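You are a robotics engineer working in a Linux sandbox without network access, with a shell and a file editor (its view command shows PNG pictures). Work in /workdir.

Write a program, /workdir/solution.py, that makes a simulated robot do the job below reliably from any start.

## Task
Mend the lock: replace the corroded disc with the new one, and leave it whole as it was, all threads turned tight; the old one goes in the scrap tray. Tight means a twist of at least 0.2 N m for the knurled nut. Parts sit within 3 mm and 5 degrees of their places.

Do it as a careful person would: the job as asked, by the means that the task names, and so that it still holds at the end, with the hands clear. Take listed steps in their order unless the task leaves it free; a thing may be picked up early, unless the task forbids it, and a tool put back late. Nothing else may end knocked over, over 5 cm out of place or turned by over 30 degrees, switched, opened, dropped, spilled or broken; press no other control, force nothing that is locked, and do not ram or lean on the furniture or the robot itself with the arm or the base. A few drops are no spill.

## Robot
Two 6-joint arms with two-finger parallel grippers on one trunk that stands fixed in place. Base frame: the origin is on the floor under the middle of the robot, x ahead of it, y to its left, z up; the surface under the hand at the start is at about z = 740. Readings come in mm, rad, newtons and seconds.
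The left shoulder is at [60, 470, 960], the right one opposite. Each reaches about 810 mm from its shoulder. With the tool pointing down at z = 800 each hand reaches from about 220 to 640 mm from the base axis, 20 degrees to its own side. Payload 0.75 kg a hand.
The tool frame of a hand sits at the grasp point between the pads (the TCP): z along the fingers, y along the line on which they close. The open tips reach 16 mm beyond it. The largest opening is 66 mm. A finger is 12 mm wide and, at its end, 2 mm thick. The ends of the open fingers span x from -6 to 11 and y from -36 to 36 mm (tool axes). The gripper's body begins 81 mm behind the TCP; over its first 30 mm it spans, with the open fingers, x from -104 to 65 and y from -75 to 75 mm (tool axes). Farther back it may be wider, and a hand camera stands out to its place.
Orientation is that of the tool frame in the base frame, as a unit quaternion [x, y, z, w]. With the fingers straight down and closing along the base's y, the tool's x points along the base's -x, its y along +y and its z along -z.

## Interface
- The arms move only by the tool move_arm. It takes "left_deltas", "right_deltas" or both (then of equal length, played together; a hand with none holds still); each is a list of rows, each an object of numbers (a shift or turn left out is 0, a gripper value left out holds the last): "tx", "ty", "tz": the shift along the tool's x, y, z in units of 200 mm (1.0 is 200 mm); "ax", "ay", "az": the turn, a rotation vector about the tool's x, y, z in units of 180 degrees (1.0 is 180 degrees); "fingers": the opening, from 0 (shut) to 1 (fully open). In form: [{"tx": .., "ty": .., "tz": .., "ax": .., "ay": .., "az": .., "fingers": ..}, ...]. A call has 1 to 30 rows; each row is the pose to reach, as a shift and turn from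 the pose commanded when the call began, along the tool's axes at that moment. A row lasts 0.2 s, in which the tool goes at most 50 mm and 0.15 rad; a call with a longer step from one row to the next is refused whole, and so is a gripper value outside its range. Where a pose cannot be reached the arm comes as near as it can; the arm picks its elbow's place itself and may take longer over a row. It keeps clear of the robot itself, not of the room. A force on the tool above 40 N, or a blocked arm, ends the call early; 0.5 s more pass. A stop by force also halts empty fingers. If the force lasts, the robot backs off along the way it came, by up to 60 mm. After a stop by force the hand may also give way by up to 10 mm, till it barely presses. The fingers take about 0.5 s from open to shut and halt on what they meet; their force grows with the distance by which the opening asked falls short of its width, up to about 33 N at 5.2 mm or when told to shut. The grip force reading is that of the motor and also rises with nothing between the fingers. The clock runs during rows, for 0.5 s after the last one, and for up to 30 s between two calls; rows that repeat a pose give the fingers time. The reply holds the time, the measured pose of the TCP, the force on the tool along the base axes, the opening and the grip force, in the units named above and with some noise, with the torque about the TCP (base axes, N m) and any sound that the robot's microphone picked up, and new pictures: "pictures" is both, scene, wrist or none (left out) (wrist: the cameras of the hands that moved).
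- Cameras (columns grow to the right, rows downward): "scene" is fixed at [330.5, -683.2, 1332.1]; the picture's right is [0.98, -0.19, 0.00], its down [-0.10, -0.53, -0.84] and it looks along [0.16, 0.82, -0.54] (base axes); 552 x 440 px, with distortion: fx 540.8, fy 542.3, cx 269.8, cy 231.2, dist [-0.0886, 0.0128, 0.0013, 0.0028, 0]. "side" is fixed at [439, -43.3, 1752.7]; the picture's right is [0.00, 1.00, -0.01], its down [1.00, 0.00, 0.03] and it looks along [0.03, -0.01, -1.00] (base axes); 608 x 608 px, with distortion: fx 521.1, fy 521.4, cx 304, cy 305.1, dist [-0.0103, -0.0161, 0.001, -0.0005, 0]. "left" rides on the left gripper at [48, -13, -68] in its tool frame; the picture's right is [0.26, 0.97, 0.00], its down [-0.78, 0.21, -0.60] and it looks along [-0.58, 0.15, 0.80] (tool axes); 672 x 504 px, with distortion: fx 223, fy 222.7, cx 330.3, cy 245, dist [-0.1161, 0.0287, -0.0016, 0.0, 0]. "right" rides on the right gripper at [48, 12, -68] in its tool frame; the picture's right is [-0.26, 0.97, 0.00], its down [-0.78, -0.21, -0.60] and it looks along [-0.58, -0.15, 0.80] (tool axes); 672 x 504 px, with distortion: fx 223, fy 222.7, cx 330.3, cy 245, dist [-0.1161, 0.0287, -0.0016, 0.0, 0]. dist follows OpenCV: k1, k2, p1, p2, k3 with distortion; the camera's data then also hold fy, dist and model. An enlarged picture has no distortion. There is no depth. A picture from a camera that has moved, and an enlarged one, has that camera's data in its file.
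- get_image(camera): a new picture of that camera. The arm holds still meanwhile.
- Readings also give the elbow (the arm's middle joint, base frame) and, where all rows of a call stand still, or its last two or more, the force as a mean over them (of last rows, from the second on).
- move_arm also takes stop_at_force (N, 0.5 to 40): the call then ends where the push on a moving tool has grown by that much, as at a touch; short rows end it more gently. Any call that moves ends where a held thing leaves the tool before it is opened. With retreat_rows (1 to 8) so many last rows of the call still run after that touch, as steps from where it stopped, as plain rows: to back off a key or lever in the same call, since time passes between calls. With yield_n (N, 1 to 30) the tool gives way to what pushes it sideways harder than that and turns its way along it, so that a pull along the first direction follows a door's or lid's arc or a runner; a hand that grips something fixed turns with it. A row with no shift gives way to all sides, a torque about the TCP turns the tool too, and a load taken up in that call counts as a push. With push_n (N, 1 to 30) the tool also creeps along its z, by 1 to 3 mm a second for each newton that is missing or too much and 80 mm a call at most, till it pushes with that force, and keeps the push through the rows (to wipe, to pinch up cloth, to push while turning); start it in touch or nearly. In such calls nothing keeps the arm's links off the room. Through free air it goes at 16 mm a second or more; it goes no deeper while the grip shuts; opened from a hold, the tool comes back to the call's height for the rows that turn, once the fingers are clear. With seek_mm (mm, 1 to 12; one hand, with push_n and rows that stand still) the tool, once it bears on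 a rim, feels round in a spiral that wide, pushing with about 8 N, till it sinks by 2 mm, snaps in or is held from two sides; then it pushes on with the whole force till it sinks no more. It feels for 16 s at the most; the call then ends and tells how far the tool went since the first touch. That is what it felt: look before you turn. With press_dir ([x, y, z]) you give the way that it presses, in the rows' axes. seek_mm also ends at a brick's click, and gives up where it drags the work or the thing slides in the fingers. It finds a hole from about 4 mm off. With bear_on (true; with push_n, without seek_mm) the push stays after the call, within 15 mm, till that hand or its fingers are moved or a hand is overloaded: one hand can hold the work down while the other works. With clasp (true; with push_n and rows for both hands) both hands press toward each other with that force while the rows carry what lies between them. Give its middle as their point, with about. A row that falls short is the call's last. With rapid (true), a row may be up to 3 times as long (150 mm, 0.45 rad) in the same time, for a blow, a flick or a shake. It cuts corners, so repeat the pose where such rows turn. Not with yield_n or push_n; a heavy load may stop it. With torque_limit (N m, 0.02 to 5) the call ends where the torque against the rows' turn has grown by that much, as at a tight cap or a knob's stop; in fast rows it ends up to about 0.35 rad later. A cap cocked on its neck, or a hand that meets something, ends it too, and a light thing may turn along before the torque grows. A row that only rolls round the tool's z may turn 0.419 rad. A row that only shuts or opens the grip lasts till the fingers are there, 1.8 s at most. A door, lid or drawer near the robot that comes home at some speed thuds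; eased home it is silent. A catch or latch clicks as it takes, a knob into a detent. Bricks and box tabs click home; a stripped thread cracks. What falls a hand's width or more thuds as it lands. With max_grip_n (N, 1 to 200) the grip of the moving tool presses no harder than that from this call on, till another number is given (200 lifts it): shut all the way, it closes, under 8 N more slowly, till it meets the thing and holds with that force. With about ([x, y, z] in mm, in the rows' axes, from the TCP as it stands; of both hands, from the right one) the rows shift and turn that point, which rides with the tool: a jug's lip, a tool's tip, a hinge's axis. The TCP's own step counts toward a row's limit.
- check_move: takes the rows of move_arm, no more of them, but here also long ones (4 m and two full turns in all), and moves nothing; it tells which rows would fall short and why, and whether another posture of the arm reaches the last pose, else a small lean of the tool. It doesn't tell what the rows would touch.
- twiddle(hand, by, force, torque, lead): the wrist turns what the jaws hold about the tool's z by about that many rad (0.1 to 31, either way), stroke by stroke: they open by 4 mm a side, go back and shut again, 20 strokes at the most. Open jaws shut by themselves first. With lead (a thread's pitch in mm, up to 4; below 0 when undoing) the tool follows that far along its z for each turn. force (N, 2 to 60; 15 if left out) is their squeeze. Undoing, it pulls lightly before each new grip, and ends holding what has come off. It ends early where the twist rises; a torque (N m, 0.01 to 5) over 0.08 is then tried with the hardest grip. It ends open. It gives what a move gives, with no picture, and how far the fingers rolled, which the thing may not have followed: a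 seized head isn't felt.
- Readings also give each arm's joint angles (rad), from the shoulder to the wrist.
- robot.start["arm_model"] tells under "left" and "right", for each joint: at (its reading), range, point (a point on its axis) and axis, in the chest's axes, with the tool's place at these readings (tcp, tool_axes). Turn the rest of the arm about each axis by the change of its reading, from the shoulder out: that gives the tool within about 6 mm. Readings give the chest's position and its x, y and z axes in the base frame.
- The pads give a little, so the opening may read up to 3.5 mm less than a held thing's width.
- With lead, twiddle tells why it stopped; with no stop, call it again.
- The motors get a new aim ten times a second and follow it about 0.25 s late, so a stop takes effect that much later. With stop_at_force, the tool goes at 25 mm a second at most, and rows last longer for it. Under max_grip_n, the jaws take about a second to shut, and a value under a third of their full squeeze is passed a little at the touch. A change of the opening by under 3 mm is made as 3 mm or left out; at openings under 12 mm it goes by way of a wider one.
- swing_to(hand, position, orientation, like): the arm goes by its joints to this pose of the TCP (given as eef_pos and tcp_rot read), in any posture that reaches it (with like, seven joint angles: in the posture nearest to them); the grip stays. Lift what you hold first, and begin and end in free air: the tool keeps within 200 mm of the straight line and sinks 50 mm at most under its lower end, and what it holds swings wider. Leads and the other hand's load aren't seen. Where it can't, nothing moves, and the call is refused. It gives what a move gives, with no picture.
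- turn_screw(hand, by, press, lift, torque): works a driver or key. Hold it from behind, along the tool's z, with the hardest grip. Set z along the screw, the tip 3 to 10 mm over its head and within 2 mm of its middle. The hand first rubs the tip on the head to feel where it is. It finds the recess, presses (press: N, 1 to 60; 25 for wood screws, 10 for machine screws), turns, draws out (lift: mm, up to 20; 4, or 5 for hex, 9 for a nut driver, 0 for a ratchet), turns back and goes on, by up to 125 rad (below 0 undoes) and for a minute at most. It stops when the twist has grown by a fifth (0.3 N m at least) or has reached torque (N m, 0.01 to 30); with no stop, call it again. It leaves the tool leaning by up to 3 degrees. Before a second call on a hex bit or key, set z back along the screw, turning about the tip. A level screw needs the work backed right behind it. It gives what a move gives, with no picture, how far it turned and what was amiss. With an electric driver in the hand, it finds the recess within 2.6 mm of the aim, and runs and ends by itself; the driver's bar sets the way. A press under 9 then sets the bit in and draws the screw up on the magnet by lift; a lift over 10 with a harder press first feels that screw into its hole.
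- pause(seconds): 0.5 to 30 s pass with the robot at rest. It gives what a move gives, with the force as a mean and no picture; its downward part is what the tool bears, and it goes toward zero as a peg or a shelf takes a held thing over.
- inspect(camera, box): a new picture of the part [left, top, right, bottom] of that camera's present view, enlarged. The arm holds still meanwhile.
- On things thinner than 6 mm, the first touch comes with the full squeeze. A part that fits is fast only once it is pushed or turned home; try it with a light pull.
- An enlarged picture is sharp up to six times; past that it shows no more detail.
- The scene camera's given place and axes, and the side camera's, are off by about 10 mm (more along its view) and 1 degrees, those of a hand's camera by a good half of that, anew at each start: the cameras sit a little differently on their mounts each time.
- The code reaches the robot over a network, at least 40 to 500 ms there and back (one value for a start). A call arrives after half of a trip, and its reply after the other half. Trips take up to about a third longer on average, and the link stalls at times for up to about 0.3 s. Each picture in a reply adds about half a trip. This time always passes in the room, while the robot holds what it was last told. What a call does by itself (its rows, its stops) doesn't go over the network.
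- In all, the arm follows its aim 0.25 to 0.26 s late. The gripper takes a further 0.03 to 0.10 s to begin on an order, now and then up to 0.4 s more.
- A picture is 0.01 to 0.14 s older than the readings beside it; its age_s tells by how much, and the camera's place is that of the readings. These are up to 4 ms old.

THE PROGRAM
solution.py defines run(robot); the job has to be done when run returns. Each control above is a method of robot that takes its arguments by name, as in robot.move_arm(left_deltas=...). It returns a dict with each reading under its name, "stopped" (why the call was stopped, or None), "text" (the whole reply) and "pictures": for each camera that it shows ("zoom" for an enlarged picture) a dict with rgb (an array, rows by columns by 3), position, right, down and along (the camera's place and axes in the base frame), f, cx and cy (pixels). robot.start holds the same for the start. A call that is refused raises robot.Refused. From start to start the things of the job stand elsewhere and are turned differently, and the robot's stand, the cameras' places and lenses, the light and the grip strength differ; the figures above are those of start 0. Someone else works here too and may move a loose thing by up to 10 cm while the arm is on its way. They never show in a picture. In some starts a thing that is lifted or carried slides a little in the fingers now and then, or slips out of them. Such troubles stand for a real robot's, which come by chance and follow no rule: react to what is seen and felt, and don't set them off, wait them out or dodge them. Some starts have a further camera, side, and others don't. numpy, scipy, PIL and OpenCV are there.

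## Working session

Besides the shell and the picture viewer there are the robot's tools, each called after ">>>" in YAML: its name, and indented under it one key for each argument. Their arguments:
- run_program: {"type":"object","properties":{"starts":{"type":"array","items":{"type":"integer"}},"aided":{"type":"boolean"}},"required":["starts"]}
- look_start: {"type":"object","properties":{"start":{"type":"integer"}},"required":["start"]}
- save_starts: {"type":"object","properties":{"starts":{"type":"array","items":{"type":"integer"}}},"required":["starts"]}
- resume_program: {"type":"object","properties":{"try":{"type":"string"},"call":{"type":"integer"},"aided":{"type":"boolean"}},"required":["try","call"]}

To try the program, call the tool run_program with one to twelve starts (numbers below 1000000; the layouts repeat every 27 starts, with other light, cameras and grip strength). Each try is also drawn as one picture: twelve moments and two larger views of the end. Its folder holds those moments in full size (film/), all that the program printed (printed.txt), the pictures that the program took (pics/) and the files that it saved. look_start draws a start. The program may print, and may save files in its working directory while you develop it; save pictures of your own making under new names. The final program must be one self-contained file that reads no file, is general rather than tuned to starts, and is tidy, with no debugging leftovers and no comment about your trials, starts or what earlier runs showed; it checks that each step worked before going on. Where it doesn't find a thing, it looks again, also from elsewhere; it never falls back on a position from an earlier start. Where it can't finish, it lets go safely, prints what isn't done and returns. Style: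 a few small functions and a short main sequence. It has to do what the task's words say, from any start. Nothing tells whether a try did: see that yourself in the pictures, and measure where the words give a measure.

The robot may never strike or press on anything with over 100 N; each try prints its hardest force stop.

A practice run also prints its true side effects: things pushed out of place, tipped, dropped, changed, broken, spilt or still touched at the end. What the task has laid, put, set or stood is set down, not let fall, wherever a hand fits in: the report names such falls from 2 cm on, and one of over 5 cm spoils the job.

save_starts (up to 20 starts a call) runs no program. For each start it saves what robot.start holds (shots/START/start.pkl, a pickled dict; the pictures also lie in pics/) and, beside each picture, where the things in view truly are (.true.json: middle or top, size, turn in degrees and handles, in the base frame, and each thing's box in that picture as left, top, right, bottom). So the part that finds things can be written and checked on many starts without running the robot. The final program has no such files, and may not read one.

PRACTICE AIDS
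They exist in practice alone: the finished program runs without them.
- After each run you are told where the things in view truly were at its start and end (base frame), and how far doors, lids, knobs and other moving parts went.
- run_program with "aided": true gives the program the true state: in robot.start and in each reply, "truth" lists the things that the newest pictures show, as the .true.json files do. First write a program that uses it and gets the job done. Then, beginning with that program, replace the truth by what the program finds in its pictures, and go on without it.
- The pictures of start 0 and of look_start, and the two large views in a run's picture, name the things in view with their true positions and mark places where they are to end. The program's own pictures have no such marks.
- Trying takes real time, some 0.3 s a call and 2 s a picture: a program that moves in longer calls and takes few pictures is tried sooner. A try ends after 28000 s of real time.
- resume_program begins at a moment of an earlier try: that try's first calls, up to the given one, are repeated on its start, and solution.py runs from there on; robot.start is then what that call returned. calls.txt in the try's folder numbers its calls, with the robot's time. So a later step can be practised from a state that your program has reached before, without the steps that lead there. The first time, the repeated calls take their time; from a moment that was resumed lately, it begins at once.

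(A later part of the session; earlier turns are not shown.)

```bash
cd /workdir && cat src/geo.py src/edges.py src/marks.py src/parts.py
```

```text
import contextlib
import itertools
from dataclasses import dataclass, replace

import cv2
import numpy as np
from scipy.optimize import least_squares
from scipy.spatial import ConvexHull
from scipy.spatial.transform import Rotation

UP = np.array([0.0, 0.0, 1.0])


def pose(place=(0, 0, 0), axes=np.eye(3)):
    matrix = np.eye(4)
    matrix[:3, :3], matrix[:3, 3] = axes, place
    return matrix


def turn(vector):
    return Rotation.from_rotvec(vector).as_matrix()


def upright(place, yaw=0.0):
    return pose(place, turn(UP * yaw))


def yaw_of(matrix):
    return np.arctan2(matrix[1, 0], matrix[0, 0])


def wrapped(angle):
    return (angle + np.pi) % (2 * np.pi) - np.pi


def raised(place, height):
    return pose(UP * height) @ place


def nudge(step):
    return pose(step[:3], turn(step[3:6]))


def inverse(matrix):
    return np.linalg.inv(matrix)


def carried(matrix, points):
    return np.asarray(points, float) @ matrix[:3, :3].T + matrix[:3, 3]


def gap(start, end):
    """Shift and turn, along the room's axes, from one pose to another."""
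    twist = Rotation.from_matrix(end[:3, :3] @ start[:3, :3].T).as_rotvec()
    return np.r_[end[:3, 3] - start[:3, 3], twist]


def between(start, end, share):
    step = gap(start, end) * share
    return pose(start[:3, 3] + step[:3], turn(step[3:]) @ start[:3, :3])


def unit(vectors):
    return vectors / np.maximum(np.linalg.norm(vectors, axis=-1, keepdims=True), 1e-9)


class View:
    """A picture with its lens; points are given in the camera's frame."""

    def __init__(self, picture):
        self.rgb = np.asarray(picture["rgb"])
        self.focal = np.array([picture["f"], picture.get("fy", picture["f"])], float)
        self.centre = np.array([picture["cx"], picture["cy"]], float)
        self.dist = np.array(picture.get("dist", [0] * 5), float)
        axes = np.array([picture["right"], picture["down"], picture["along"]], float).T
        self.read = pose(picture["position"], Rotation.from_matrix(axes).as_matrix())
        self.size = np.array(self.rgb.shape[1::-1])
        self.tone = cv2.GaussianBlur(np.sqrt(self.rgb.astype(np.float32) + 8) * 16, (0, 0), 0.9)

    def pixels(self, points):
        flat = points[..., :2] / np.maximum(points[..., 2:], 1.0)
        x, y = flat[..., 0], flat[..., 1]
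        k1, k2, p1, p2, _ = self.dist
        r2 = np.minimum(x * x + y * y, 9.0)
        radial = 1 + r2 * (k1 + k2 * r2)
        bent = np.stack([x * radial + 2 * p1 * x * y + p2 * (r2 + 2 * x * x),
                         y * radial + 2 * p2 * x * y + p1 * (r2 + 2 * y * y)], -1)
        return bent * self.focal + self.centre

    def rays(self, pixels):
        pixels = np.asarray(pixels, float).reshape(-1, 2)
        rays = np.c_[(pixels - self.centre) / self.focal, np.ones(len(pixels))]
        for _ in range(20):
            rays[:, :2] += 0.8 * (pixels - self.pixels(rays * 100)) / self.focal
        return rays

    def shows(self, pixels, margin=2):
        return ((pixels > margin) & (pixels < self.size - 1 - margin)).all(-1)

    def sample(self, pixels, image=None):
        image = self.tone if image is None else image
        grid = pixels.reshape(-1, pixels.shape[-2], 2).astype(np.float32)
        found = cv2.remap(image, grid, None, cv2.INTER_LINEAR, borderMode=cv2.BORDER_REPLICATE)
        return found.reshape(pixels.shape[:-1] + image.shape[2:])


ANY, WARM, COOL, DARK, BRIGHT, DULL = (0, 0), (1, 0), (-1, 0), (0, -1), (0, 1), (-1, -0.3)


def line(start, end, spacing, cue):
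    """Points along an edge: place, direction, and how the inside differs (warmth, brightness)."""
    length = np.linalg.norm(end - start)
    count = max(1, round(length / spacing))
    share = (np.arange(count)[:, None] + 0.5) / count
    return np.c_[start + share * (end - start), np.tile([*(end - start) / length, *cue], (count, 1))]


class Solid:
    """A convex body. It hides what lies behind it and, given a cue, lends its outline to a fit."""

    def __init__(self, corners, cue=None, spacing=2.0, opaque=True):
        self.corners, self.cue, self.spacing, self.opaque = np.array(corners, float), cue, spacing, opaque
        hull = ConvexHull(self.corners)
        self.planes = np.unique(hull.equations.round(6), axis=0)
        self.facets, self.top = hull.equations, self.corners[:, 2].max()
        self.seams = np.array([(a, b, *np.delete(hull.simplices[a], k))
                               for a, others in enumerate(hull.neighbors) for k, b in enumerate(others) if a < b])

    def outline(self, eye):
        facing = self.facets[:, :3] @ eye + self.facets[:, 3] > 0
        edges = [np.zeros((0, 8))]
        for _, _, i, j in self.seams[facing[self.seams[:, 0]] != facing[self.seams[:, 1]]]:
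            a, b = self.corners[i], self.corners[j]
            if np.cross(a - eye, b - eye) @ (self.corners.mean(0) - eye) < 0:
                a, b = b, a
            edges.append(line(a, b, self.spacing, self.cue))
        return np.vstack(edges)

    def distance(self, points):
        return (points @ self.planes[:, :3].T + self.planes[:, 3]).max(1).min()

    def hides(self, eye, points):
        slope = (points - eye) @ self.planes[:, :3].T
        cross = -(self.planes[:, :3] @ eye + self.planes[:, 3]) / np.where(np.abs(slope) < 1e-9, 1e-9, slope)
        enter = np.where(slope < 0, cross, 0).max(1)
        leave = np.where(slope >= 0, cross, np.inf).min(1)
        return (enter < leave) & (enter < 1 - 0.3 / np.linalg.norm(points - eye, axis=1))


def block(half_x, half_y, *levels):
    """Corners of a box; a level is a height, or a height and how far the sides are drawn in there."""
    levels = [level if np.ndim(level) else (level, 0) for level in levels]
    return [(a * (half_x - inset), b * (half_y - inset), z) for a in (-1, 1) for b in (-1, 1) for z, inset in levels]


def drum(*rings, y=0.0, count=40):
    """Corners of a turned part from its rings (radius, height)."""
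    angles = np.arange(count) * 2 * np.pi / count
    return [(r * np.cos(a), y + r * np.sin(a), z) for r, z in rings for a in angles]


def hidden(points, others):
    """Which points (camera's frame) lie behind other things, each given as (solids, pose)."""
    blocked = np.zeros(len(points), bool)
    for solids, seen in others:
        back = inverse(seen)
        for solid in solids:
            if solid.opaque:
                blocked |= solid.hides(back[:3, 3], carried(back, points))
    return blocked


def outline(solids, seen, others=()):
    """The edges of a thing that show in this pose, in the thing's frame."""
    eye = inverse(seen)[:3, 3]
    edges = []
    for solid in solids:
        if solid.cue is not None:
            own = solid.outline(eye)
            rest = [([other for other in solids if other is not solid], seen), *others]
            points = carried(seen, own[:, :3])
            edges.append(own[~hidden(points, rest) & (points[:, 2] > 10)])
    return np.vstack(edges)


def across(view, seen, edges):
    """Where edges lie in the picture, and the direction out of the thing."""
    spots = view.pixels(carried(seen, edges[:, :3]))
    along = unit(view.pixels(carried(seen, edges[:, :3] + 0.1 * edges[:, 3:6])) - spots)
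    return spots, along[:, ::-1] * [1, -1]


def agreement(inner, outer, cues):
    """From -1 to 1: how well the colours on the two sides of edges differ in the way of their cues."""
    def traits(tone):
        return np.stack([(tone[..., 0] - tone[..., 2]) / tone.sum(-1) * 25, np.log(tone.sum(-1)) * 5], -1)

    change = traits(inner) - traits(outer)
    told = np.abs(cues).sum(-1) > 0
    return np.clip(np.where(told, (change * cues).sum(-1), np.abs(change).sum(-1)), -1, 1)


def edge_offsets(view, spots, normals, cues, reach):
    """How far out from each spot the nearest edge of the right kind lies, and how clear it is."""
    steps = np.arange(-reach - 3, reach + 4.0)
    tracks = spots[:, None] + steps[None, :, None] * normals[:, None]
    sideways = normals[:, None, ::-1] * [1, -1]
    profile = sum(view.sample(tracks + k * sideways) for k in (-2.0, 0.0, 2.0)) / 3
    change = np.linalg.norm(profile[:, 3:-1] - profile[:, 1:-3], axis=2) / 2
    before, here, after = change[:, :-2], change[:, 1:-1], change[:, 2:]
    clear = np.maximum(agreement(profile[:, :-6], profile[:, 6:], cues[:, None]), 0) * np.minimum(here / 5, 1)
    clear *= (here >= before) & (here > after) & (clear > 0.15)
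    best = (clear * here ** 0.25 * np.exp(-(steps[3:-3] / reach) ** 2)).argmax(1)
    a, b, c, clear = (values[np.arange(len(spots)), best] for values in (before, here, after, clear))
    return steps[3:-3][best] + np.clip(0.5 * (a - c) / np.minimum(a - 2 * b + c, -1e-6), -0.5, 0.5), clear


def edge_matches(view, seen, edges, reach):
    """Rows of: point on the thing, pixel that it should lie on, direction in which that counts, trust."""
    spots, normals = across(view, seen, edges)
    shown = view.shows(spots, 5)
    if not shown.any():
        return np.zeros((0, 8))
    edges, spots, normals = edges[shown], spots[shown], normals[shown]
    offsets, clear = edge_offsets(view, spots, normals, edges[:, 6:], reach)
    return np.c_[edges[:, :3], spots + offsets[:, None] * normals, normals, clear]


def misses(view, seen, matches):
    return ((view.pixels(carried(seen, matches[:, :3])) - matches[:, 3:5]) * matches[:, 5:7]).sum(1)


def fit(view, start, match, leeway, reaches, pivot=(0, 0, 0)):
    """Move a thing's pose (in the camera's frame) till it lies on what match(pose, reach) finds.

    leeway says how far the start may be wrong (mm and rad, about the pivot, along the thing's axes).
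    Returns the pose and the share of the thing's features that were found where they belong.
    """
    def moved(step):
        return start @ pose(pivot) @ nudge(step) @ pose(np.negative(pivot))

    step, share, firmness = np.zeros(6), 0.0, np.array(leeway, float) ** -2
    for reach in reaches:
        matches = match(moved(step), reach)
        if len(matches) < 10:
            return start, 0.0
        miss, scale = misses(view, moved(step), matches), max(0.7, reach / 3)
        slopes = np.array([(misses(view, moved(step + probe), matches) - miss) / probe.max()
                           for probe in np.diag([1e-2] * 3 + [1e-4] * 3)]).T
        change = np.zeros(6)
        for widen in (3, 2, 1.5, 1, 1, 1, 1, 1):
            weight = matches[:, 7] / (1 + ((miss + slopes @ change) / (widen * scale)) ** 2) ** 2 / (2 * scale ** 2)
            change = -np.linalg.solve(slopes.T @ (slopes * weight[:, None]) + np.diag(firmness),
                                      slopes.T @ (weight * miss) + firmness * step)
        step = step + change
        share = np.mean((matches[:, 7] > 0) & (np.abs(misses(view, moved(step), matches)) < 1.5))
    return moved(step), share


def best_shift(view, start, edges, shifts, width):
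    """The pose, of these shifts along the thing's axes, at which its edges agree best with the picture."""
    if len(edges) < 10:
        return start, 0.0
    edges = edges[::1 + len(edges) // 200]
    _, normals = across(view, start, edges)
    spots = view.pixels(carried(start, edges[:, :3]) + (shifts @ start[:3, :3].T)[:, None])
    merit = agreement(view.sample(spots - width * normals), view.sample(spots + width * normals), edges[:, 6:])
    merit = (merit * view.shows(spots)).mean(1)
    return start @ pose(shifts[merit.argmax()]), merit.max()


def lattice(reach, spacing):
    spans = [np.arange(-(r // spacing), r // spacing + 1) * spacing for r in reach]
    return np.stack(np.meshgrid(*spans, indexing="ij"), -1).reshape(-1, 3)


SPINDLES = (72.0, 26.0, -20.0)
STUD = -74.0
NUMERALS = np.array([(x, y + spindle, area) for spindle in SPINDLES for x, y, area in
                     ((18.0, 0.15, 14.0), (6.05, -17.2, 25.5), (-14.1, -12.05, 25.8), (-16.0, 8.95, 26.2))])


def flattened(view, seen, half_x, half_y, height, scale):
    """The picture as it would look from straight above, on a level plane of the thing."""
    x, y = np.meshgrid(np.arange(-half_x, half_x, 1 / scale), np.arange(-half_y, half_y, 1 / scale), indexing="ij")
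    points = np.stack([x, y, np.full_like(x, height)], -1)
    spots = view.pixels(carried(seen, points))
    return view.sample(spots, view.rgb).astype(np.float32), points, view.shows(spots)


def numeral_matches(view, seen, height, others, reach):
    """Matches for the white numerals on the cover, whose top lies at this height."""
    flat, points, shown = flattened(view, seen, 36, 110, height, 4)
    pale = flat.min(2)
    ground = cv2.morphologyEx(pale, cv2.MORPH_OPEN, np.ones((17, 17), np.uint8))
    peak = cv2.dilate(pale, np.ones((13, 13), np.uint8))
    ink = (pale > (ground + peak) / 2) & (peak > ground + 35) & (peak > 1.5 * ground) & shown
    _, _, stats, middles = cv2.connectedComponentsWithStats(ink.astype(np.uint8))
    middles, areas = middles[1:, ::-1] / 4 + points[0, 0, :2], stats[1:, 4] / 16
    patches = carried(seen, [(x + a, y + b, height) for x, y, _ in NUMERALS for a in (-4, 0, 4) for b in (-3, 0, 3)])
    clear = (~hidden(patches, others) & view.shows(view.pixels(patches), 4)).reshape(len(NUMERALS), -1).all(1)
    offsets = middles[None] - NUMERALS[:, None, :2]
    alike = np.abs(np.log(areas[None] / NUMERALS[:, 2:])) < 0.5
    printed, found = np.nonzero(alike & clear[:, None] & (np.linalg.norm(offsets, axis=2) < reach))
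    offsets = offsets[printed, found]
    apart = np.linalg.norm(offsets[:, None] - offsets, axis=2)
    votes = np.exp(-(apart / 3) ** 2).sum(1) - np.linalg.norm(offsets, axis=1) / 50
    return np.array([(*NUMERALS[printed[k], :2], height, *view.pixels(carried(seen, [*middles[found[k]], height])),
                      *direction, 12.0)
                     for k in range(len(votes)) if apart[votes.argmax(), k] < 4
                     for direction in np.eye(2)]).reshape(-1, 8)


def finger_edges(opening):
    """The outline of both fingertips in the hand's frame, whose origin lies midway between the tips."""
    edges = []
    for side in (-1, 1):
        near, far, outer = np.array([(5, 0, 0), (-4.9, 0, 0), (5, 1.55, 0)])
        corners = [far + [-6.4, 1.66, -18], far, near, outer, outer + [3.5, 8.0, -18]]
        corners = [(corner + [0, opening / 2 + 0.1, 0]) * [1, side, 1] for corner in corners]
        edges += [line(*(corners[k], corners[k + 1])[::side], 0.8, DARK) for k in (0, 1, 3)]
    return np.vstack(edges)


FINGERS = [Solid([(x, side * y, z) for z, xs, ys in ((1, (6, -6), (-0.7, 3)), (-74, (21, -33), (3, 38)))
                  for x in xs for y in ys]) for side in (-1, 1)]


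def fingers_in_view(hand, opening):
    """The fingers as things that hide others; hand is the hand's pose in the camera's frame."""
    return [([finger], hand @ pose((0, side * opening / 2, 0))) for finger, side in zip(FINGERS, (-1, 1))]


# Colours against the table's own, as logarithms: red over green, green over blue, and green. Gleam pales some.
TINTS = {"table": [(0, 0, 0)], "shade": [(0.04, 0.1, -0.45)], "paper": [(-0.03, -0.14, 0.07)], "wood": [(0.22, 0.3, -0.6)],
         "orange": [(0.44, 0.72, -0.42), (0.4, 0.48, -0.38), (0.2, 0.2, -0.15)], "green": [(-0.54, 0.06, -0.5)],
         "brass": [(0.26, 0.89, -0.71), (0.16, 0.78, -0.2), (0.03, 0.36, 0.05)], "red": [(1.05, -0.04, -1.14)],
         "grey": [(0.02, -0.06, -0.45)], "black": [(0, -0.13, -1.1)]}


@dataclass(eq=False)
class Kind:
    """A sort of thing. Its origin is the middle of its underside; x points to its key, a notch or a mark."""
    name: str
    colours: tuple
    body: list
    key: Solid = None
    under: tuple = ()       # what shows only when it has toppled
    rings: tuple = (0, 0)   # radius of a hub or bore that tells its top, or its underside, from the other
    hold: float = 0.0       # height of the fingertips on it
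    width: float = 0.0
    opening: float = 0.0
    headings: tuple = tuple(range(-180, 180, 10))       # ways in which it lies firmly in the fingers
    on_lock: tuple = ()     # those that suit on the lock, where not all do
    catch: float = 0.0      # height over its seat at which it meets the tip of its pin
    rest: float = 0.0       # height over its seat to which it slides by itself
    righted: "Kind" = None  # of a toppled part: what a quarter turn back about its y axis makes of it

    @property
    def solids(self):
        return self.body + [self.key] * (self.key is not None)

    @property
    def size(self):
        """Half its depth, half its length, and its height."""
        return np.vstack([solid.corners for solid in self.body]).max(0)

    @property
    def proper(self):
        """The same sort of thing, the right way up."""
        return self if self.righted is None else self.righted.proper

    @property
    def oblong(self):
        return self.size[1] > 1.2 * self.size[0]

    def bulk(self, margin=0.0):
        """A plain solid round it."""
        depth, length, height = self.size + margin
        return Solid(block(depth, length, -margin, height) if self.oblong
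                     else drum((depth, -margin), (depth, height), count=16))


def face(corners, cue, spacing=1.0):
    """A flat mark, hole or face on a part, which hides nothing."""
    return Solid([(x, y, z - k) for x, y, z in corners for k in (0, 0.01)], cue, spacing, opaque=False)


def slot(inner, outer, half, height):
    return [(x, y, height) for x in (inner, outer) for y in (-half, half)]


def disc(name, colour, cue):
    body = [Solid(drum((15, 0), (15, 9)), cue, 1.5), Solid(drum((7, 9), (7, 12))),
            face(drum((15, 9.02)), ANY, 1.5), face(drum((3.5, 12.02), count=20), ANY)]
    under = (face(drum((15, -0.02)), ANY, 1.5), face(drum((3.5, -0.02), count=20), ANY))
    return Kind(name, (colour,), body, face(slot(9.5, 14.8, 2.5, 9.05), ANY, 0.6), under, (7, 0), hold=3.5, width=30, opening=38,
                headings=tuple(np.arange(-157.5, 180, 45)), on_lock=(-67.5, 67.5), catch=27)


DISC, NEW_DISC = disc("disc", "brass", ANY), disc("new disc", "brass", WARM)
OLD_DISC = disc("corroded disc", "green", COOL)
KNOB = Kind("knob", ("orange",), [Solid(drum((12.62, 0), (12.62, 10.5), (12.23, 14.8), (11.76, 16.42), (10.8, 17)), WARM, 1.5)],
            face(slot(3.0, 11.0, 0.94, 17.2), COOL, 0.6),
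            (face(drum((3.2, -0.05), count=20), DARK), face(drum((12.7, 11.4)), ANY, 1.5)), (0, 3.2), hold=4.5, width=25, opening=40, catch=9, rest=1.3)
NUT = Kind("nut", ("grey", "shade"), [Solid(drum((14, 4), (14, 14)), ANY, 2.5), face(drum((13.9, 14.05)), ANY, 1.5),
                           face(drum((3.25, 14.05), count=20), DARK)],
           under=(Solid(drum((8.9, 0), (8.9, 4)), ANY, 1.5), face(drum((13.9, 3.95)), ANY, 1.5),
                  face(drum((3.25, -0.05), count=20), ANY)), rings=(0, 8.9), hold=6, width=28, opening=42, catch=11, rest=6)
COVER = Kind("cover", ("black", "grey"), [Solid(block(26.75, 104.1, 0, 17.5), DULL, 3)], hold=4, width=54, opening=66,
             headings=(-90, 90), catch=12.5)
TRAY = Kind("scrap tray", ("red",), [Solid(block(45, 60, 0, 22))])
TRAY_FLOOR = 4.0

# The lock's own frame lies on the table under the middle of the cover; y runs from the nut to the knobs.
DISC_SEAT, COVER_SEAT, NUT_SEAT, KNOB_SEAT = 33.0, 32.0, 50.0, 51.0
WOOD = Solid(block(41.2, 124.8, 0, 27.5, (28.4, 0.9)), WARM, 3)
WOOD_BULK = Solid(WOOD.corners)
SHUT = Solid(block(26.75, 104.1, 29, 49.5), DULL, 3)
LID = face(block(26.5, 103.85, 49.65), ANY, 3)
PLATE = Solid(block(26.7, 104, 29, 32.3), COOL, 3)
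FENCE = Solid([(x, y, z) for x in (19.2, 23) for y in (-60.5, 88.4) for z in (32, 35.1)], DARK, 3)
PIN = [Solid(drum((3, 33), (3, 58.5), (2, 60), count=16)), face(drum((2, 60.1), count=16), ANY, 0.7)]
BARE_STUD = Solid(drum((3, 49.6), (3, 58.5), (2, 60), y=STUD, count=16), BRIGHT, 0.5)
LOCK_BULK = [WOOD, Solid(block(12, 148, 0, 8)), Solid(block(27, 104, 0, 35)),
             *(Solid(drum((4, 0), (4, 62), y=y, count=8)) for y in (*SPINDLES, STUD))]


def placed(solids, place):
    return [Solid(carried(place, solid.corners), solid.cue, solid.spacing, solid.opaque) for solid in solids]


def attitudes(kind):
    """A round part as it stands, as it lies on its side with its top toward x, and as it lies upside down."""
    radius, _, height = kind.size
    whole = [*kind.body, *kind.under]
    side = replace(kind, body=placed(whole, pose((-height / 2, 0, radius), turn([0, np.pi / 2, 0]))), key=None,
                   hold=radius - 5, headings=(0, 180), righted=kind)
    flipped = replace(kind, body=placed(whole, pose((0, 0, height), turn([0, np.pi, 0]))), key=None,
                      hold=4, headings=KNOB.headings, righted=side)
    return kind, side, flipped


def matcher(view, solids, others, numerals=None):
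    """What a fit goes by: the outline of these solids and, given their height, the cover's numerals."""
    def match(seen, reach):
        matches = edge_matches(view, seen, outline(solids, seen, others), reach)
        if numerals is None:
            return matches
        above = [solid for solid in solids if solid.top > numerals + 1]
        return np.vstack([matches, numeral_matches(view, seen, numerals, [(above, seen), *others], 1.5 * reach)])
    return match


def keyed(view, seen, kind, others):
    """The part turned about its axis to where its notch or mark shows, and how clearly it does."""
    edges = kind.key.outline(inverse(seen)[:3, 3])
    turned, merits = [seen @ upright((0, 0, 0), yaw) for yaw in np.radians(np.arange(0, 360, 2))], []
    for option in turned:
        spots, normals = across(view, option, edges)
        width = 0.6 * view.focal[0] / option[2, 3]
        inner, outer = view.sample(spots - width * normals), view.sample(spots + width * normals)
        clear = np.minimum(np.linalg.norm(inner - outer, axis=1) / 25, 1) * agreement(inner, outer, edges[:, 6:])
        merits.append(np.mean(clear * (edges[:, 0] < edges[:, 0].max() - 0.1)))
    merits = np.array(merits) * ~hidden(np.array([carried(option, edges[:, :3].mean(0)) for option in turned]), others)
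    return turned[merits.argmax()], merits.max()


def fit_part(view, start, kind, others, reach, tilt):
    """A part's pose in the camera's frame, from a start that is right to within reach (mm).

    Also gives the share of its outline that was found, and how clearly its key shows.
    """
    middle, scale = (0, 0, kind.size[2] / 2), view.focal[0] / start[2, 3]
    shifts = lattice((reach, reach, min(reach, 6)), max(0.6, reach / 12))
    seen, _ = best_shift(view, start, outline(kind.body, start, others), shifts, max(3, max(0.8, reach / 20) * scale))
    match = matcher(view, kind.body, others, 18 if kind is COVER else None)
    leeway = [4, 4, 4, tilt, tilt, 0.08 if kind.oblong else 1e-3]
    seen, share = fit(view, seen, match, leeway, (14, 9, 6, 4, 3), middle)
    if kind.key is None or share < 0.3:
        return seen, share, 1.0
    seen, clear = keyed(view, seen, kind, others)
    leeway = [1, 1, 1, tilt / 3, tilt / 3, 0.1]
    return fit(view, seen, matcher(view, kind.solids, others), leeway, (4, 3, 3), middle)[0], share, clear


def shows_ring(view, seen, radius, height):
    """Whether an edge runs along a fair share of this circle on a part."""
    circles = np.reshape(drum(*[(r, height) for r in radius + np.arange(-1.3, 1.4, 0.2)], count=120), (-1, 120, 3))
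    tones = cv2.blur(view.sample(view.pixels(carried(seen, circles))), (7, 1))
    return np.percentile(np.linalg.norm(tones[3:] - tones[:-3], axis=2).max(0), 70) > 8.5


def recognise(view, start, kind, others, reach, any_way):
    """The way of lying, and the pose, with which a part best explains a picture; and the share of it that was found."""
    guesses = [(kind, np.eye(4))]
    if kind is COVER:
        ends = [upright((0, y - SPINDLES[1], 0), yaw) for y in SPINDLES for yaw in (0, np.pi)] if reach > 8 else [np.eye(4)]
        middle = pose(UP * kind.size[2] / 2)
        guesses = [(kind, end @ middle @ pose(axes=turn([0, roll, 0])) @ inverse(middle))
                   for end in ends for roll in ((0, -0.2, 0.2, -0.4, 0.4) if any_way else [0])]
    elif any_way:
        proper, side, flipped = attitudes(kind.proper)
        ringed, plain = (proper, flipped) if proper.rings[0] else (flipped, proper)
        seen = fit_part(view, start, ringed, others, reach, 0.03)[0]
        guesses = [(ringed if shows_ring(view, seen, max(kind.rings), ringed.size[2]) else plain, np.eye(4))]
        guesses += [(side, upright((0, 0, 0), yaw)) for yaw in np.radians(np.arange(0, 360, 15))]
    options = []
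    for kind, shift in guesses:
        seen, share, _ = fit_part(view, start @ shift, kind, others, reach, 0.1 if kind is COVER and any_way else 0.03)
        numerals = len(numeral_matches(view, seen, 18, others, 2)) / 2 if kind is COVER else 3
        share *= numerals >= 3
        options.append((share + numerals / 30, kind, seen, share))
    return max(options, key=lambda option: option[0])[1:]
```

```bash
cd /workdir && cat src/chart.py src/chain.py src/hand.py
```

```text
CELL = 2.0
CELLS = np.stack(np.meshgrid(np.arange(196, 760, CELL), np.arange(-600, 600, CELL), indexing="ij"), -1)
UNSEEN = -1
BARE = ("table", "shade")


def colour_number(name):
    return list(TINTS).index(name)


def chart(view, eye, others, height):
    """The name of the colour, by number, that a picture shows at this height in each cell."""
    points = carried(inverse(eye), np.dstack([CELLS, np.broadcast_to(height, CELLS.shape[:2])]))
    spots = view.pixels(points)
    shown = view.shows(spots, 4) & (spots[..., 1] < 0.7 * view.size[1]) & (points[..., 2] > 20)
    shown[shown] = ~hidden(points[shown], others)
    colours = np.log(view.sample(spots, view.rgb)[shown] + 8.0)
    lit = colours[:, 1] >= np.percentile(colours[:, 1], 30)
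    tints = (colours - np.median(colours[lit], axis=0)) @ np.array([[1, 0, 0], [-1, 1, 1], [0, -1, 0]])
    apart = [np.linalg.norm((tints[:, None] - some) / (0.1, 0.14, 0.35), axis=2).min(1) for some in TINTS.values()]
    names = np.full(shown.shape, UNSEEN)
    names[shown] = np.argmin(apart, axis=0)
    return names


def votes(charts, *colours):
    """For each cell: 1 where the charts show one of these colours, -1 where another, 0 where none shows it."""
    charts = np.array(charts)
    seen = (charts != UNSEEN).sum(0)
    alike = np.isin(charts, [colour_number(name) for name in colours]).sum(0)
    return ((2 * alike - seen) / np.maximum(seen, 1)).astype(np.float32)


def footprint(kind, yaw, margin):
    """The cells that a thing covers, with a margin, round the middle of a square."""
    half = int(np.linalg.norm(kind.size[:2]) / CELL) + 25
    corners = (kind.body[0].corners @ turn(UP * yaw).T)[:, 1::-1] / CELL + half
    outside = np.ones((2 * half + 1,) * 2, np.uint8)
    cv2.fillConvexPoly(outside, cv2.convexHull(corners.round().astype(np.int32)), 0)
    return (cv2.distanceTransform(outside, cv2.DIST_L2, 5) * CELL <= margin).astype(np.float32)


def likeness(names, kind, ground, weight):
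    """For each cell: how well a thing there explains a chart, with this weight on the ground round it; and its yaw."""
    alike, bare = votes([names], *kind.colours), votes([names], *set(ground) - set(kind.colours))
    yaws = np.radians(np.arange(-90, 90, 4)) if kind.oblong else np.zeros(1)
    merits = []
    for yaw in yaws:
        inside, ring = footprint(kind, yaw, 0), footprint(kind, yaw, 16) - footprint(kind, yaw, 6)
        merits.append((1 - weight) * cv2.filter2D(alike, -1, inside / inside.sum(), borderType=cv2.BORDER_CONSTANT)
                      + weight * cv2.filter2D(bare, -1, ring / ring.sum(), borderType=cv2.BORDER_CONSTANT))
    return np.max(merits, 0), yaws[np.argmax(merits, 0)]


def distances(place):
    return np.linalg.norm(CELLS - place[:2, 3], axis=2)


def covered(solids):
    """The cells over which these solids stand."""
    cells = np.zeros(CELLS.shape[:2], np.uint8)
    for solid in solids:
        corners = (solid.corners[:, :2] - CELLS[0, 0])[:, ::-1] / CELL
        cv2.fillConvexPoly(cells, cv2.convexHull(corners.round().astype(np.int32)), 1)
    return cells > 0


def knob_rows(view, eye, others, table):
    """Poses that the lock could have, by three orange knobs in a row in this picture."""
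    height = KNOB_SEAT + KNOB.size[2] / 2
    names = chart(view, eye, others, table + height)
    orange = np.isin(names, [colour_number("orange"), colour_number("brass")]).astype(np.uint8)
    _, _, stats, middles = cv2.connectedComponentsWithStats(orange)
    knobs = middles[(stats[:, 4] * CELL ** 2 > 200) & (stats[:, 4] * CELL ** 2 < 1800), ::-1] * CELL + CELLS[0, 0]
    for first, middle, last in itertools.permutations(knobs, 3):
        along = first - last
        scale = np.ptp(SPINDLES) / np.linalg.norm(along)
        if np.linalg.norm(first + last - 2 * middle) < 14 and abs(scale - 1) < 0.25:
            place = eye[:3, 3] + scale * (np.r_[middle, table + height] - eye[:3, 3])
            yield upright(place, np.arctan2(-along[0], along[1])) @ pose((0, -SPINDLES[1], -height))


def levelled(points, places):
    """The upright pose that best carries these points onto those places."""
    a, b = points - points.mean(0), places - places.mean(0)
    yaw = np.arctan2(np.cross(a, b)[:, 2].sum(), (a * b)[:, :2].sum())
    return upright(places.mean(0) - turn(UP * yaw) @ points.mean(0), yaw)


class Chain:
    """The six moving joints of one arm."""
    MOVING = [0, 1, 3, 4, 5, 6]

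    def __init__(self, model, chest):
        self.rest = np.array(model["at"])[self.MOVING]
        self.range = np.array(model["range"])[self.MOVING]
        self.points = carried(chest, np.array(model["point"])[self.MOVING])
        self.axes = unit(np.array(model["axis"])[self.MOVING]) @ chest[:3, :3].T
        self.tool = chest @ pose(model["tcp"], Rotation.from_matrix(np.array(model["tool_axes"]).T).as_matrix())

    def frames(self, joints):
        links = [np.eye(4)]
        for point, axes in zip(self.points, turn(self.axes * (joints - self.rest)[:, None])):
            links.append(links[-1] @ pose(point - axes @ point, axes))
        return links

    def pose(self, joints):
        return self.frames(joints)[-1] @ self.tool

    def slopes(self, joints):
        """The tool's shift and turn for a turn of each joint, and the tool's pose."""
        links = self.frames(joints)
        tool = links[-1] @ self.tool
        axes = np.array([link[:3, :3] @ axis for link, axis in zip(links, self.axes)])
        points = np.array([carried(link, point) for link, point in zip(links, self.points)])
        return np.vstack([np.cross(axes, tool[:3, 3] - points).T, axes.T]), tool

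    def solve(self, goal, near):
        """Joint angles for a pose of the tool, or None where it is out of reach."""
        joints = np.array(near, float)
        for _ in range(40):
            slopes, tool = self.slopes(joints)
            step = np.linalg.lstsq(slopes, gap(tool, goal), rcond=1e-9)[0]
            size = np.abs(step).max()
            joints = np.clip(joints + step * min(1.0, 0.25 / (size + 1e-12)), *self.range.T)
            if size < 1e-6:
                return joints
        return None


def leaning(place, heading, lean):
    """Tool pose with the fingers down, their tips swung out toward the heading."""
    return pose(place, turn(UP * heading) @ turn([0, -lean, 0]) @ np.diag([-1.0, 1.0, -1.0]))


def short_steps(chain, start, aims, spin):
    """The same way through these joint aims, in steps that fit in a row."""
    for aim in aims:
        step = gap(chain.pose(start), chain.pose(aim))
        count = int(max(np.linalg.norm(step[:3]) / 44, np.linalg.norm(step[3:]) / spin)) + 1
        yield from np.linspace(start, aim, count + 1)[1:]
        start = aim


TIPS = pose((3.6, 0, 16))
WRIST, REACH = 216.0, 584.0
ROW_KEYS = ("tx", "ty", "tz", "ax", "ay", "az")
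FULL_OPENING = 66.0
STIFFNESS = np.array([170, 170, 220, 120, 120, 15]) * 1000.0
# How far (mrad) each joint's aim has to lead it, backward and forward, to get it over its friction and its load:
# a fixed part, and one for every 100 mm that the upper arm, the forearm and the hand reach out.
LEADS = np.array([[(-2.5, 0, 0, 0), (-13, -9.5, -5, -0.8), (-9.6, 0, -1, -1.7), (-3, 0, 0, 0), (-4.4, 0, 0, -1), (-4, 0, 0, 0)],
                  [(2.5, 0, 0, 0), (6, -2.6, -2.1, -1.6), (5.6, 0, -2, -4.1), (3, 0, 0, 0), (3.4, 0, 0, -2.1), (4, 0, 0, 0)]])


class Trouble(Exception):
    """A step did not work."""


class OutOfRange(Trouble):
    """A move was not made, as the arm can't go that way."""


class Lost(Trouble):
    """A thing was looked for all over the table, in vain."""


def hull(opening):
    """Points on the outside of a hand: fingers, body, bracket and camera."""
    fingers = [(x, side * (opening / 2 + 3 + 0.47 * back), -back) for back in (0, 10, 20, 35, 55, 74)
               for x in (-6 - 0.37 * back, 0, 6 + 0.2 * back) for side in (-1, 1)]
    body = [(x, y, -97) for x in (-40, 0, 40) for y in (-75, -40, 0, 40, 75)]
    bracket = [(x, y, z) for x, z in ((-70, -97), (-108, -97), (-145, -125)) for y in (-30, 0, 30)]
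    camera = [(x, y, z) for x, z in ((30, -88), (56, -72), (75, -100)) for y in (-32, -16, 0, 16, 32)]
    return np.array(fingers + body + bracket + camera, float)


def clearance(place, opening, obstacles):
    """How far a hand in this pose keeps from those obstacles that stand higher than its fingertips."""
    points = carried(place, hull(opening))
    return min([solid.distance(points) for solid in obstacles if solid.top > place[2, 3]], default=np.inf)


class Hand:
    """One arm with its camera. Poses are those of the point between the fingertips, as it truly lies."""

    def __init__(self, robot, side):
        start = robot.start
        self.robot, self.side = robot, side
        self.chain = Chain(start["arm_model"][side], pose(start["chest position"], np.array(start["chest axes"]).T))
        self.chain.tool = self.chain.tool @ TIPS
        self.shoulder = self.chain.points[1]
        self.bones = np.linalg.norm(np.diff(self.chain.points[[1, 2, 4]], axis=0), axis=1)
        self.note(start)
        self.aim, self.bias = self.joints.copy(), np.zeros((2, 6))
        self.lens = View(start["pictures"][side])
        self.mount = self.read_mount = inverse(self.lens.read) @ self.read
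        self.error = np.zeros(6)
        self.part = self.load = None
        self.adrift = False

    def note(self, reply):
        axes = Rotation.from_quat(reply[self.side + "_tcp_rot"]).as_matrix()
        self.note_pose(pose(reply[self.side + "_eef_pos"], axes) @ TIPS,
                       np.array(reply[self.side + "_joint angles"])[Chain.MOVING])
        self.opening = reply[self.side + "_grip_width"]
        self.force = np.array(reply[self.side + "_force"])
        self.torque = np.array(reply[self.side + "_torque"])
        self.text = reply.get("text", "")

    def note_pose(self, read, coarse):
        fine = self.chain.solve(read, coarse)
        self.read, self.joints = read, coarse if fine is None or np.abs(fine - coarse).max() > 0.05 else fine

    def arm(self, place):
        """From the shoulder to the wrist."""
        return place[:3, 3] - WRIST * place[:3, 2] - self.shoulder

    def swivel(self, place):
        """The turn about the vertical from straight ahead to where the arm points."""
        x, y = unit(self.arm(place)[:2])
        return np.array([[x, -y, 0], [y, x, 0], [0, 0, 1]])

    def twist(self, place):
        """How far the hand is turned about the vertical from where the arm points."""
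        return yaw_of(self.swivel(place).T @ -place[:3, :3])

    def truly(self, read):
        shift, twist = self.error.reshape(2, 3) @ self.swivel(read).T
        return pose(read[:3, 3] + shift, turn(twist) @ read[:3, :3])

    def as_read(self, true):
        read = true
        for _ in range(3):
            shift, twist = self.error.reshape(2, 3) @ self.swivel(read).T
            read = pose(true[:3, 3] - shift, turn(-twist) @ true[:3, :3])
        return read

    def correct(self, true, read):
        self.error = (gap(read, true).reshape(2, 3) @ self.swivel(read)).ravel()

    @property
    def now(self):
        return self.truly(self.read)

    @property
    def eye(self):
        return self.now @ inverse(self.mount)

    @property
    def holding(self):
        return self.part is not None and self.opening > self.part.kind.width / 2

    def strain(self, goal):
        """How awkward a pose is for the arm; infinite out of reach, and where the wrist would be straight."""
        if np.linalg.norm(self.arm(goal)) > REACH + 30 or abs(self.twist(goal)) > 1.95:
            return np.inf
        read, (upper, fore) = self.as_read(goal), self.bones
        arm = self.arm(read)
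        span, out = np.linalg.norm(arm), np.linalg.norm(arm[:2])
        if span > REACH or out < 190:
            return np.inf
        forearm = np.arctan2(arm[2], out) - np.arccos((span ** 2 + fore ** 2 - upper ** 2) / (2 * span * fore))
        bend = wrapped(forearm - np.arctan2(read[2, 2], read[:2, 2] @ arm[:2] / out))
        if bend < 0.3:
            return np.inf
        return self.twist(goal) ** 2 + (max(span - REACH + 30, 0) / 12) ** 2 + (max(0.55 - bend, 0) / 0.12) ** 2

    def leads(self, joints):
        """The least and the greatest lead of each joint in this posture."""
        links = self.chain.frames(joints)
        places = [carried(links[k], self.chain.points[k]) for k in (1, 2, 4)] + [(links[-1] @ self.chain.tool)[:3, 3]]
        reaches = np.diff(places, axis=0)[:, :2] @ unit((places[2] - places[0])[:2]) / 100
        return np.sort(LEADS @ np.r_[1, reaches] / 1000 + self.bias, axis=0)

    def obey(self, call, aim, **arguments):
        """Makes a call that moves the arm to this aim. After a stop, the commanded pose is unknown."""
        try:
            reply = call(**arguments)
        except self.robot.Refused as refusal:
            raise OutOfRange(f"the {self.side} arm refused a move: {refusal}")
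        self.note(reply)
        self.aim = np.array(aim)
        LOG(self, 'send', reply)  # DEV
        if reply["stopped"]:
            self.aim, self.adrift = self.joints.copy(), True
            raise Trouble(f"the {self.side} arm was stopped: {reply['stopped']}")
        if self.part is not None and not self.holding:
            raise Trouble(f"the {self.part.kind.name} slipped out of the {self.side} hand")

    def send(self, aims, opening=None, **options):
        """Plays these joint aims, one a row."""
        back = TIPS @ inverse(self.chain.pose(self.aim))
        rows = []
        for aim in aims:
            step = gap(np.eye(4), back @ self.chain.pose(aim) @ inverse(TIPS))
            rows.append(dict(zip(ROW_KEYS, (step / ([200] * 3 + [np.pi] * 3)).tolist())))
            if opening is not None:
                rows[-1]["fingers"] = min(1.0, opening / FULL_OPENING)
        self.obey(self.robot.move_arm, aims[-1], **{self.side + "_deltas": rows}, **options)

    def easy_aim(self, joints):
        return joints + self.leads(joints).mean(0)

    def swing(self, aim):
        """Goes by the joints to this aim, which is then known to be the commanded one."""
        tool = self.chain.pose(aim) @ inverse(TIPS)
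        self.obey(self.robot.swing_to, aim, hand=self.side, position=tool[:3, 3].tolist(),
                  orientation=Rotation.from_matrix(tool[:3, :3]).as_quat().tolist(), like=np.insert(aim, 2, 0).tolist())
        self.adrift = False

    def joints_for(self, goal, near, slack=0.0):
        """Joint angles for a pose, which may be drawn in toward the shoulder by slack to get within reach."""
        read = self.as_read(goal)
        arm = self.arm(read)
        read[:2, 3] -= unit(arm[:2]) * np.clip(np.linalg.norm(arm) - REACH - 10, 0, slack)
        joints = self.chain.solve(read, near)
        if joints is None or joints[2] < 0.3:
            raise OutOfRange(f"the {self.side} arm does not reach {goal[:3, 3].round()}")
        return joints

    def course(self, goals, pace, spin):
        """Joint angles, one set a row, along straight lines through these poses."""
        course, start = [self.joints], self.now
        for goal in goals:
            step = gap(start, goal)
            rows = int(np.ceil(1.3 * max(np.linalg.norm(step[:3]) / pace, np.linalg.norm(step[3:]) / spin, 0.5)))
            for share in np.arange(1, rows + 1) / rows:
                eased = share - 0.6 * np.sin(2 * np.pi * share) / (2 * np.pi) if rows > 2 else share
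                course.append(self.joints_for(between(start, goal, eased), course[-1], 150 * (share < 1)))
            start = goal
        return np.array(course)

    def aims_along(self, course):
        """Aims that lead each joint through a course by as much as it trails."""
        lead, aims = np.clip(self.aim - self.joints, *self.leads(self.joints)), []
        for before, joints in zip(course, course[1:]):
            low, high = self.leads(joints)
            wanted = np.clip(lead + (joints - before) * 500 * (high - low), low, high)
            if np.abs(wanted - lead)[1] > 0.02 or not aims:
                aims.append(before + lead + 0.75 * (wanted - lead))
            lead = wanted
            aims.append(joints + lead)
        return aims

    def move(self, *goals, pace=25.0, spin=0.09, opening=None, free=True, **options):
        """Goes through these poses; free means that nothing is touched, so that the arm shows how it trails."""
        course = self.course(goals, pace, spin)
        aims = self.aims_along(course)
        aims = list(short_steps(self.chain, self.aim, aims + aims[-1:] * 2 * free, 0.4 if options.get("rapid") else 0.14))
        for first in range(0, len(aims), 30):
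            self.send(aims[first:first + 30], opening, **options)
        if free and not self.adrift:
            pushed = np.isclose(self.aim - course[-1], self.leads(course[-1]))
            late = np.clip(course[-1] - self.joints, -0.01, 0.01) * (0.1, 0.25, 0.15, 0, 0.1, 0)
            self.bias = np.clip(self.bias + pushed * late, -0.012, 0.012)

    def lower(self, goal):
        """Goes on straight down in short steps, to the height of this pose or till something bears the hand."""
        free = self.force[2]
        for _ in range(int((self.now[2, 3] - goal[2, 3]) / 2.5) + 4):
            above = self.now[2, 3] - goal[2, 3]
            if above < 0.7 or self.force[2] > free + 3.5:
                return
            step = np.linalg.solve(self.chain.slopes(self.joints)[0], np.r_[-UP * np.clip(above, 1.5, 3), 0, 0, 0])
            self.send([self.aim + step] * 3)

    def push_down(self, newtons):
        """Presses harder by about this much, and gives way to what pushes sideways."""
        push = np.r_[self.force[:2] / 2, -newtons]
        self.send([self.aim + self.chain.slopes(self.joints)[0][:3].T @ push / STIFFNESS] * 2)

    def seek(self):
        """Presses lightly down and feels round for a pin. After that, the commanded pose is only roughly known."""
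        with contextlib.suppress(Trouble):
            self.send([self.aim] * 3, push_n=8, seek_mm=4, press_dir=(-self.now[2, :3]).tolist())
        self.relax()
        self.aim, self.adrift = self.easy_aim(self.joints), True

    def relax(self):
        """Gives way till the hand barely pushes or pulls."""
        for _ in range(8):
            if np.linalg.norm(self.force) < 8:
                break
            self.push_down(np.clip(2 - self.force[2], -8, 8))

    def tug(self):
        """Pulls gently at what the hand holds, and tells whether that is fast."""
        start = self.now[2, 3]
        for _ in range(14):
            self.push_down(-3)
            SAY('tug', round(self.now[2, 3] - start, 1), self.force)  # DEV
            if self.now[2, 3] > start + 4.5:
                return False
            if self.force[2] < -11:
                break
        self.relax()
        return True

    def grip(self, opening, force=200):
        self.send([self.aim] * 3, opening, max_grip_n=force)

    def look(self, points=None, margin=0):
        """A picture from this hand, enlarged round these points of the room."""
        if points is None:
            view = View(self.robot.get_image(camera=self.side)["pictures"][self.side])
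        else:
            size = self.lens.size
            spots = np.clip(self.lens.pixels(carried(inverse(self.eye), points)), 0, size)
            low, high = spots.min(0) - margin, spots.max(0) + margin
            half = size * np.clip(((high - low) / size).max(), 1 / 6, 0.62) / 2
            middle = np.clip((low + high) / 2, half, size - half)
            box = [int(edge) for edge in (*middle - half, *middle + half)]
            view = View(self.robot.inspect(camera=self.side, box=box)["pictures"]["zoom"])
        self.note_pose(view.read @ self.read_mount, self.joints)
        LOG(self, 'look', view)  # DEV
        return view

    def fingers(self):
        return fingers_in_view(self.mount, self.opening)

    def in_the_way(self):
        """The fingers and what they hold, as things that hide others."""
        if self.part is None:
            return self.fingers()
        return self.fingers() + [([self.part.kind.bulk(1)], self.mount @ self.load)]

    def find_fingers(self):
        """Learns how the camera sits on the hand, from the fingertips in its picture."""
        edges = finger_edges(self.opening)
        view = self.look(carried(self.now, edges[:, :3]), 40)
        for spacing, width in ((1.5, 8), (1.35, 5), (1.2, 4)):
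            start, _ = best_shift(view, self.mount, edges, lattice((18, 15, 21), spacing), width)
            mount, share = fit(view, start, lambda seen, reach: edge_matches(view, seen, edges, reach),
                               [10] * 3 + [0.005] * 3, (12, 8, 5, 3, 2))
            DRAW(view, mount, edge_matches(view, mount, edges, 2), f'fingers {share:.2f} {inverse(mount)[:3,3]}')  # DEV
            if share > 0.85:
                self.mount = mount
                return True
        return False

    def see_load(self):
        """Measures how the part lies in the fingers; tells whether it shows there as it should."""
        kind = self.part.kind
        view = self.look(carried(self.now @ self.load, block(*np.minimum(kind.size[:2] + 5, 48), 0, kind.size[2])), 10)
        for reach in (4, 12):
            seen, share, clear = fit_part(view, self.mount @ self.load, kind, self.fingers(), reach, 0.04)
            NOTE_LOAD(self, view, seen, share, clear)  # DEV
            if share > 0.5:
                self.load = inverse(self.mount) @ seen
                return True
        return False
```

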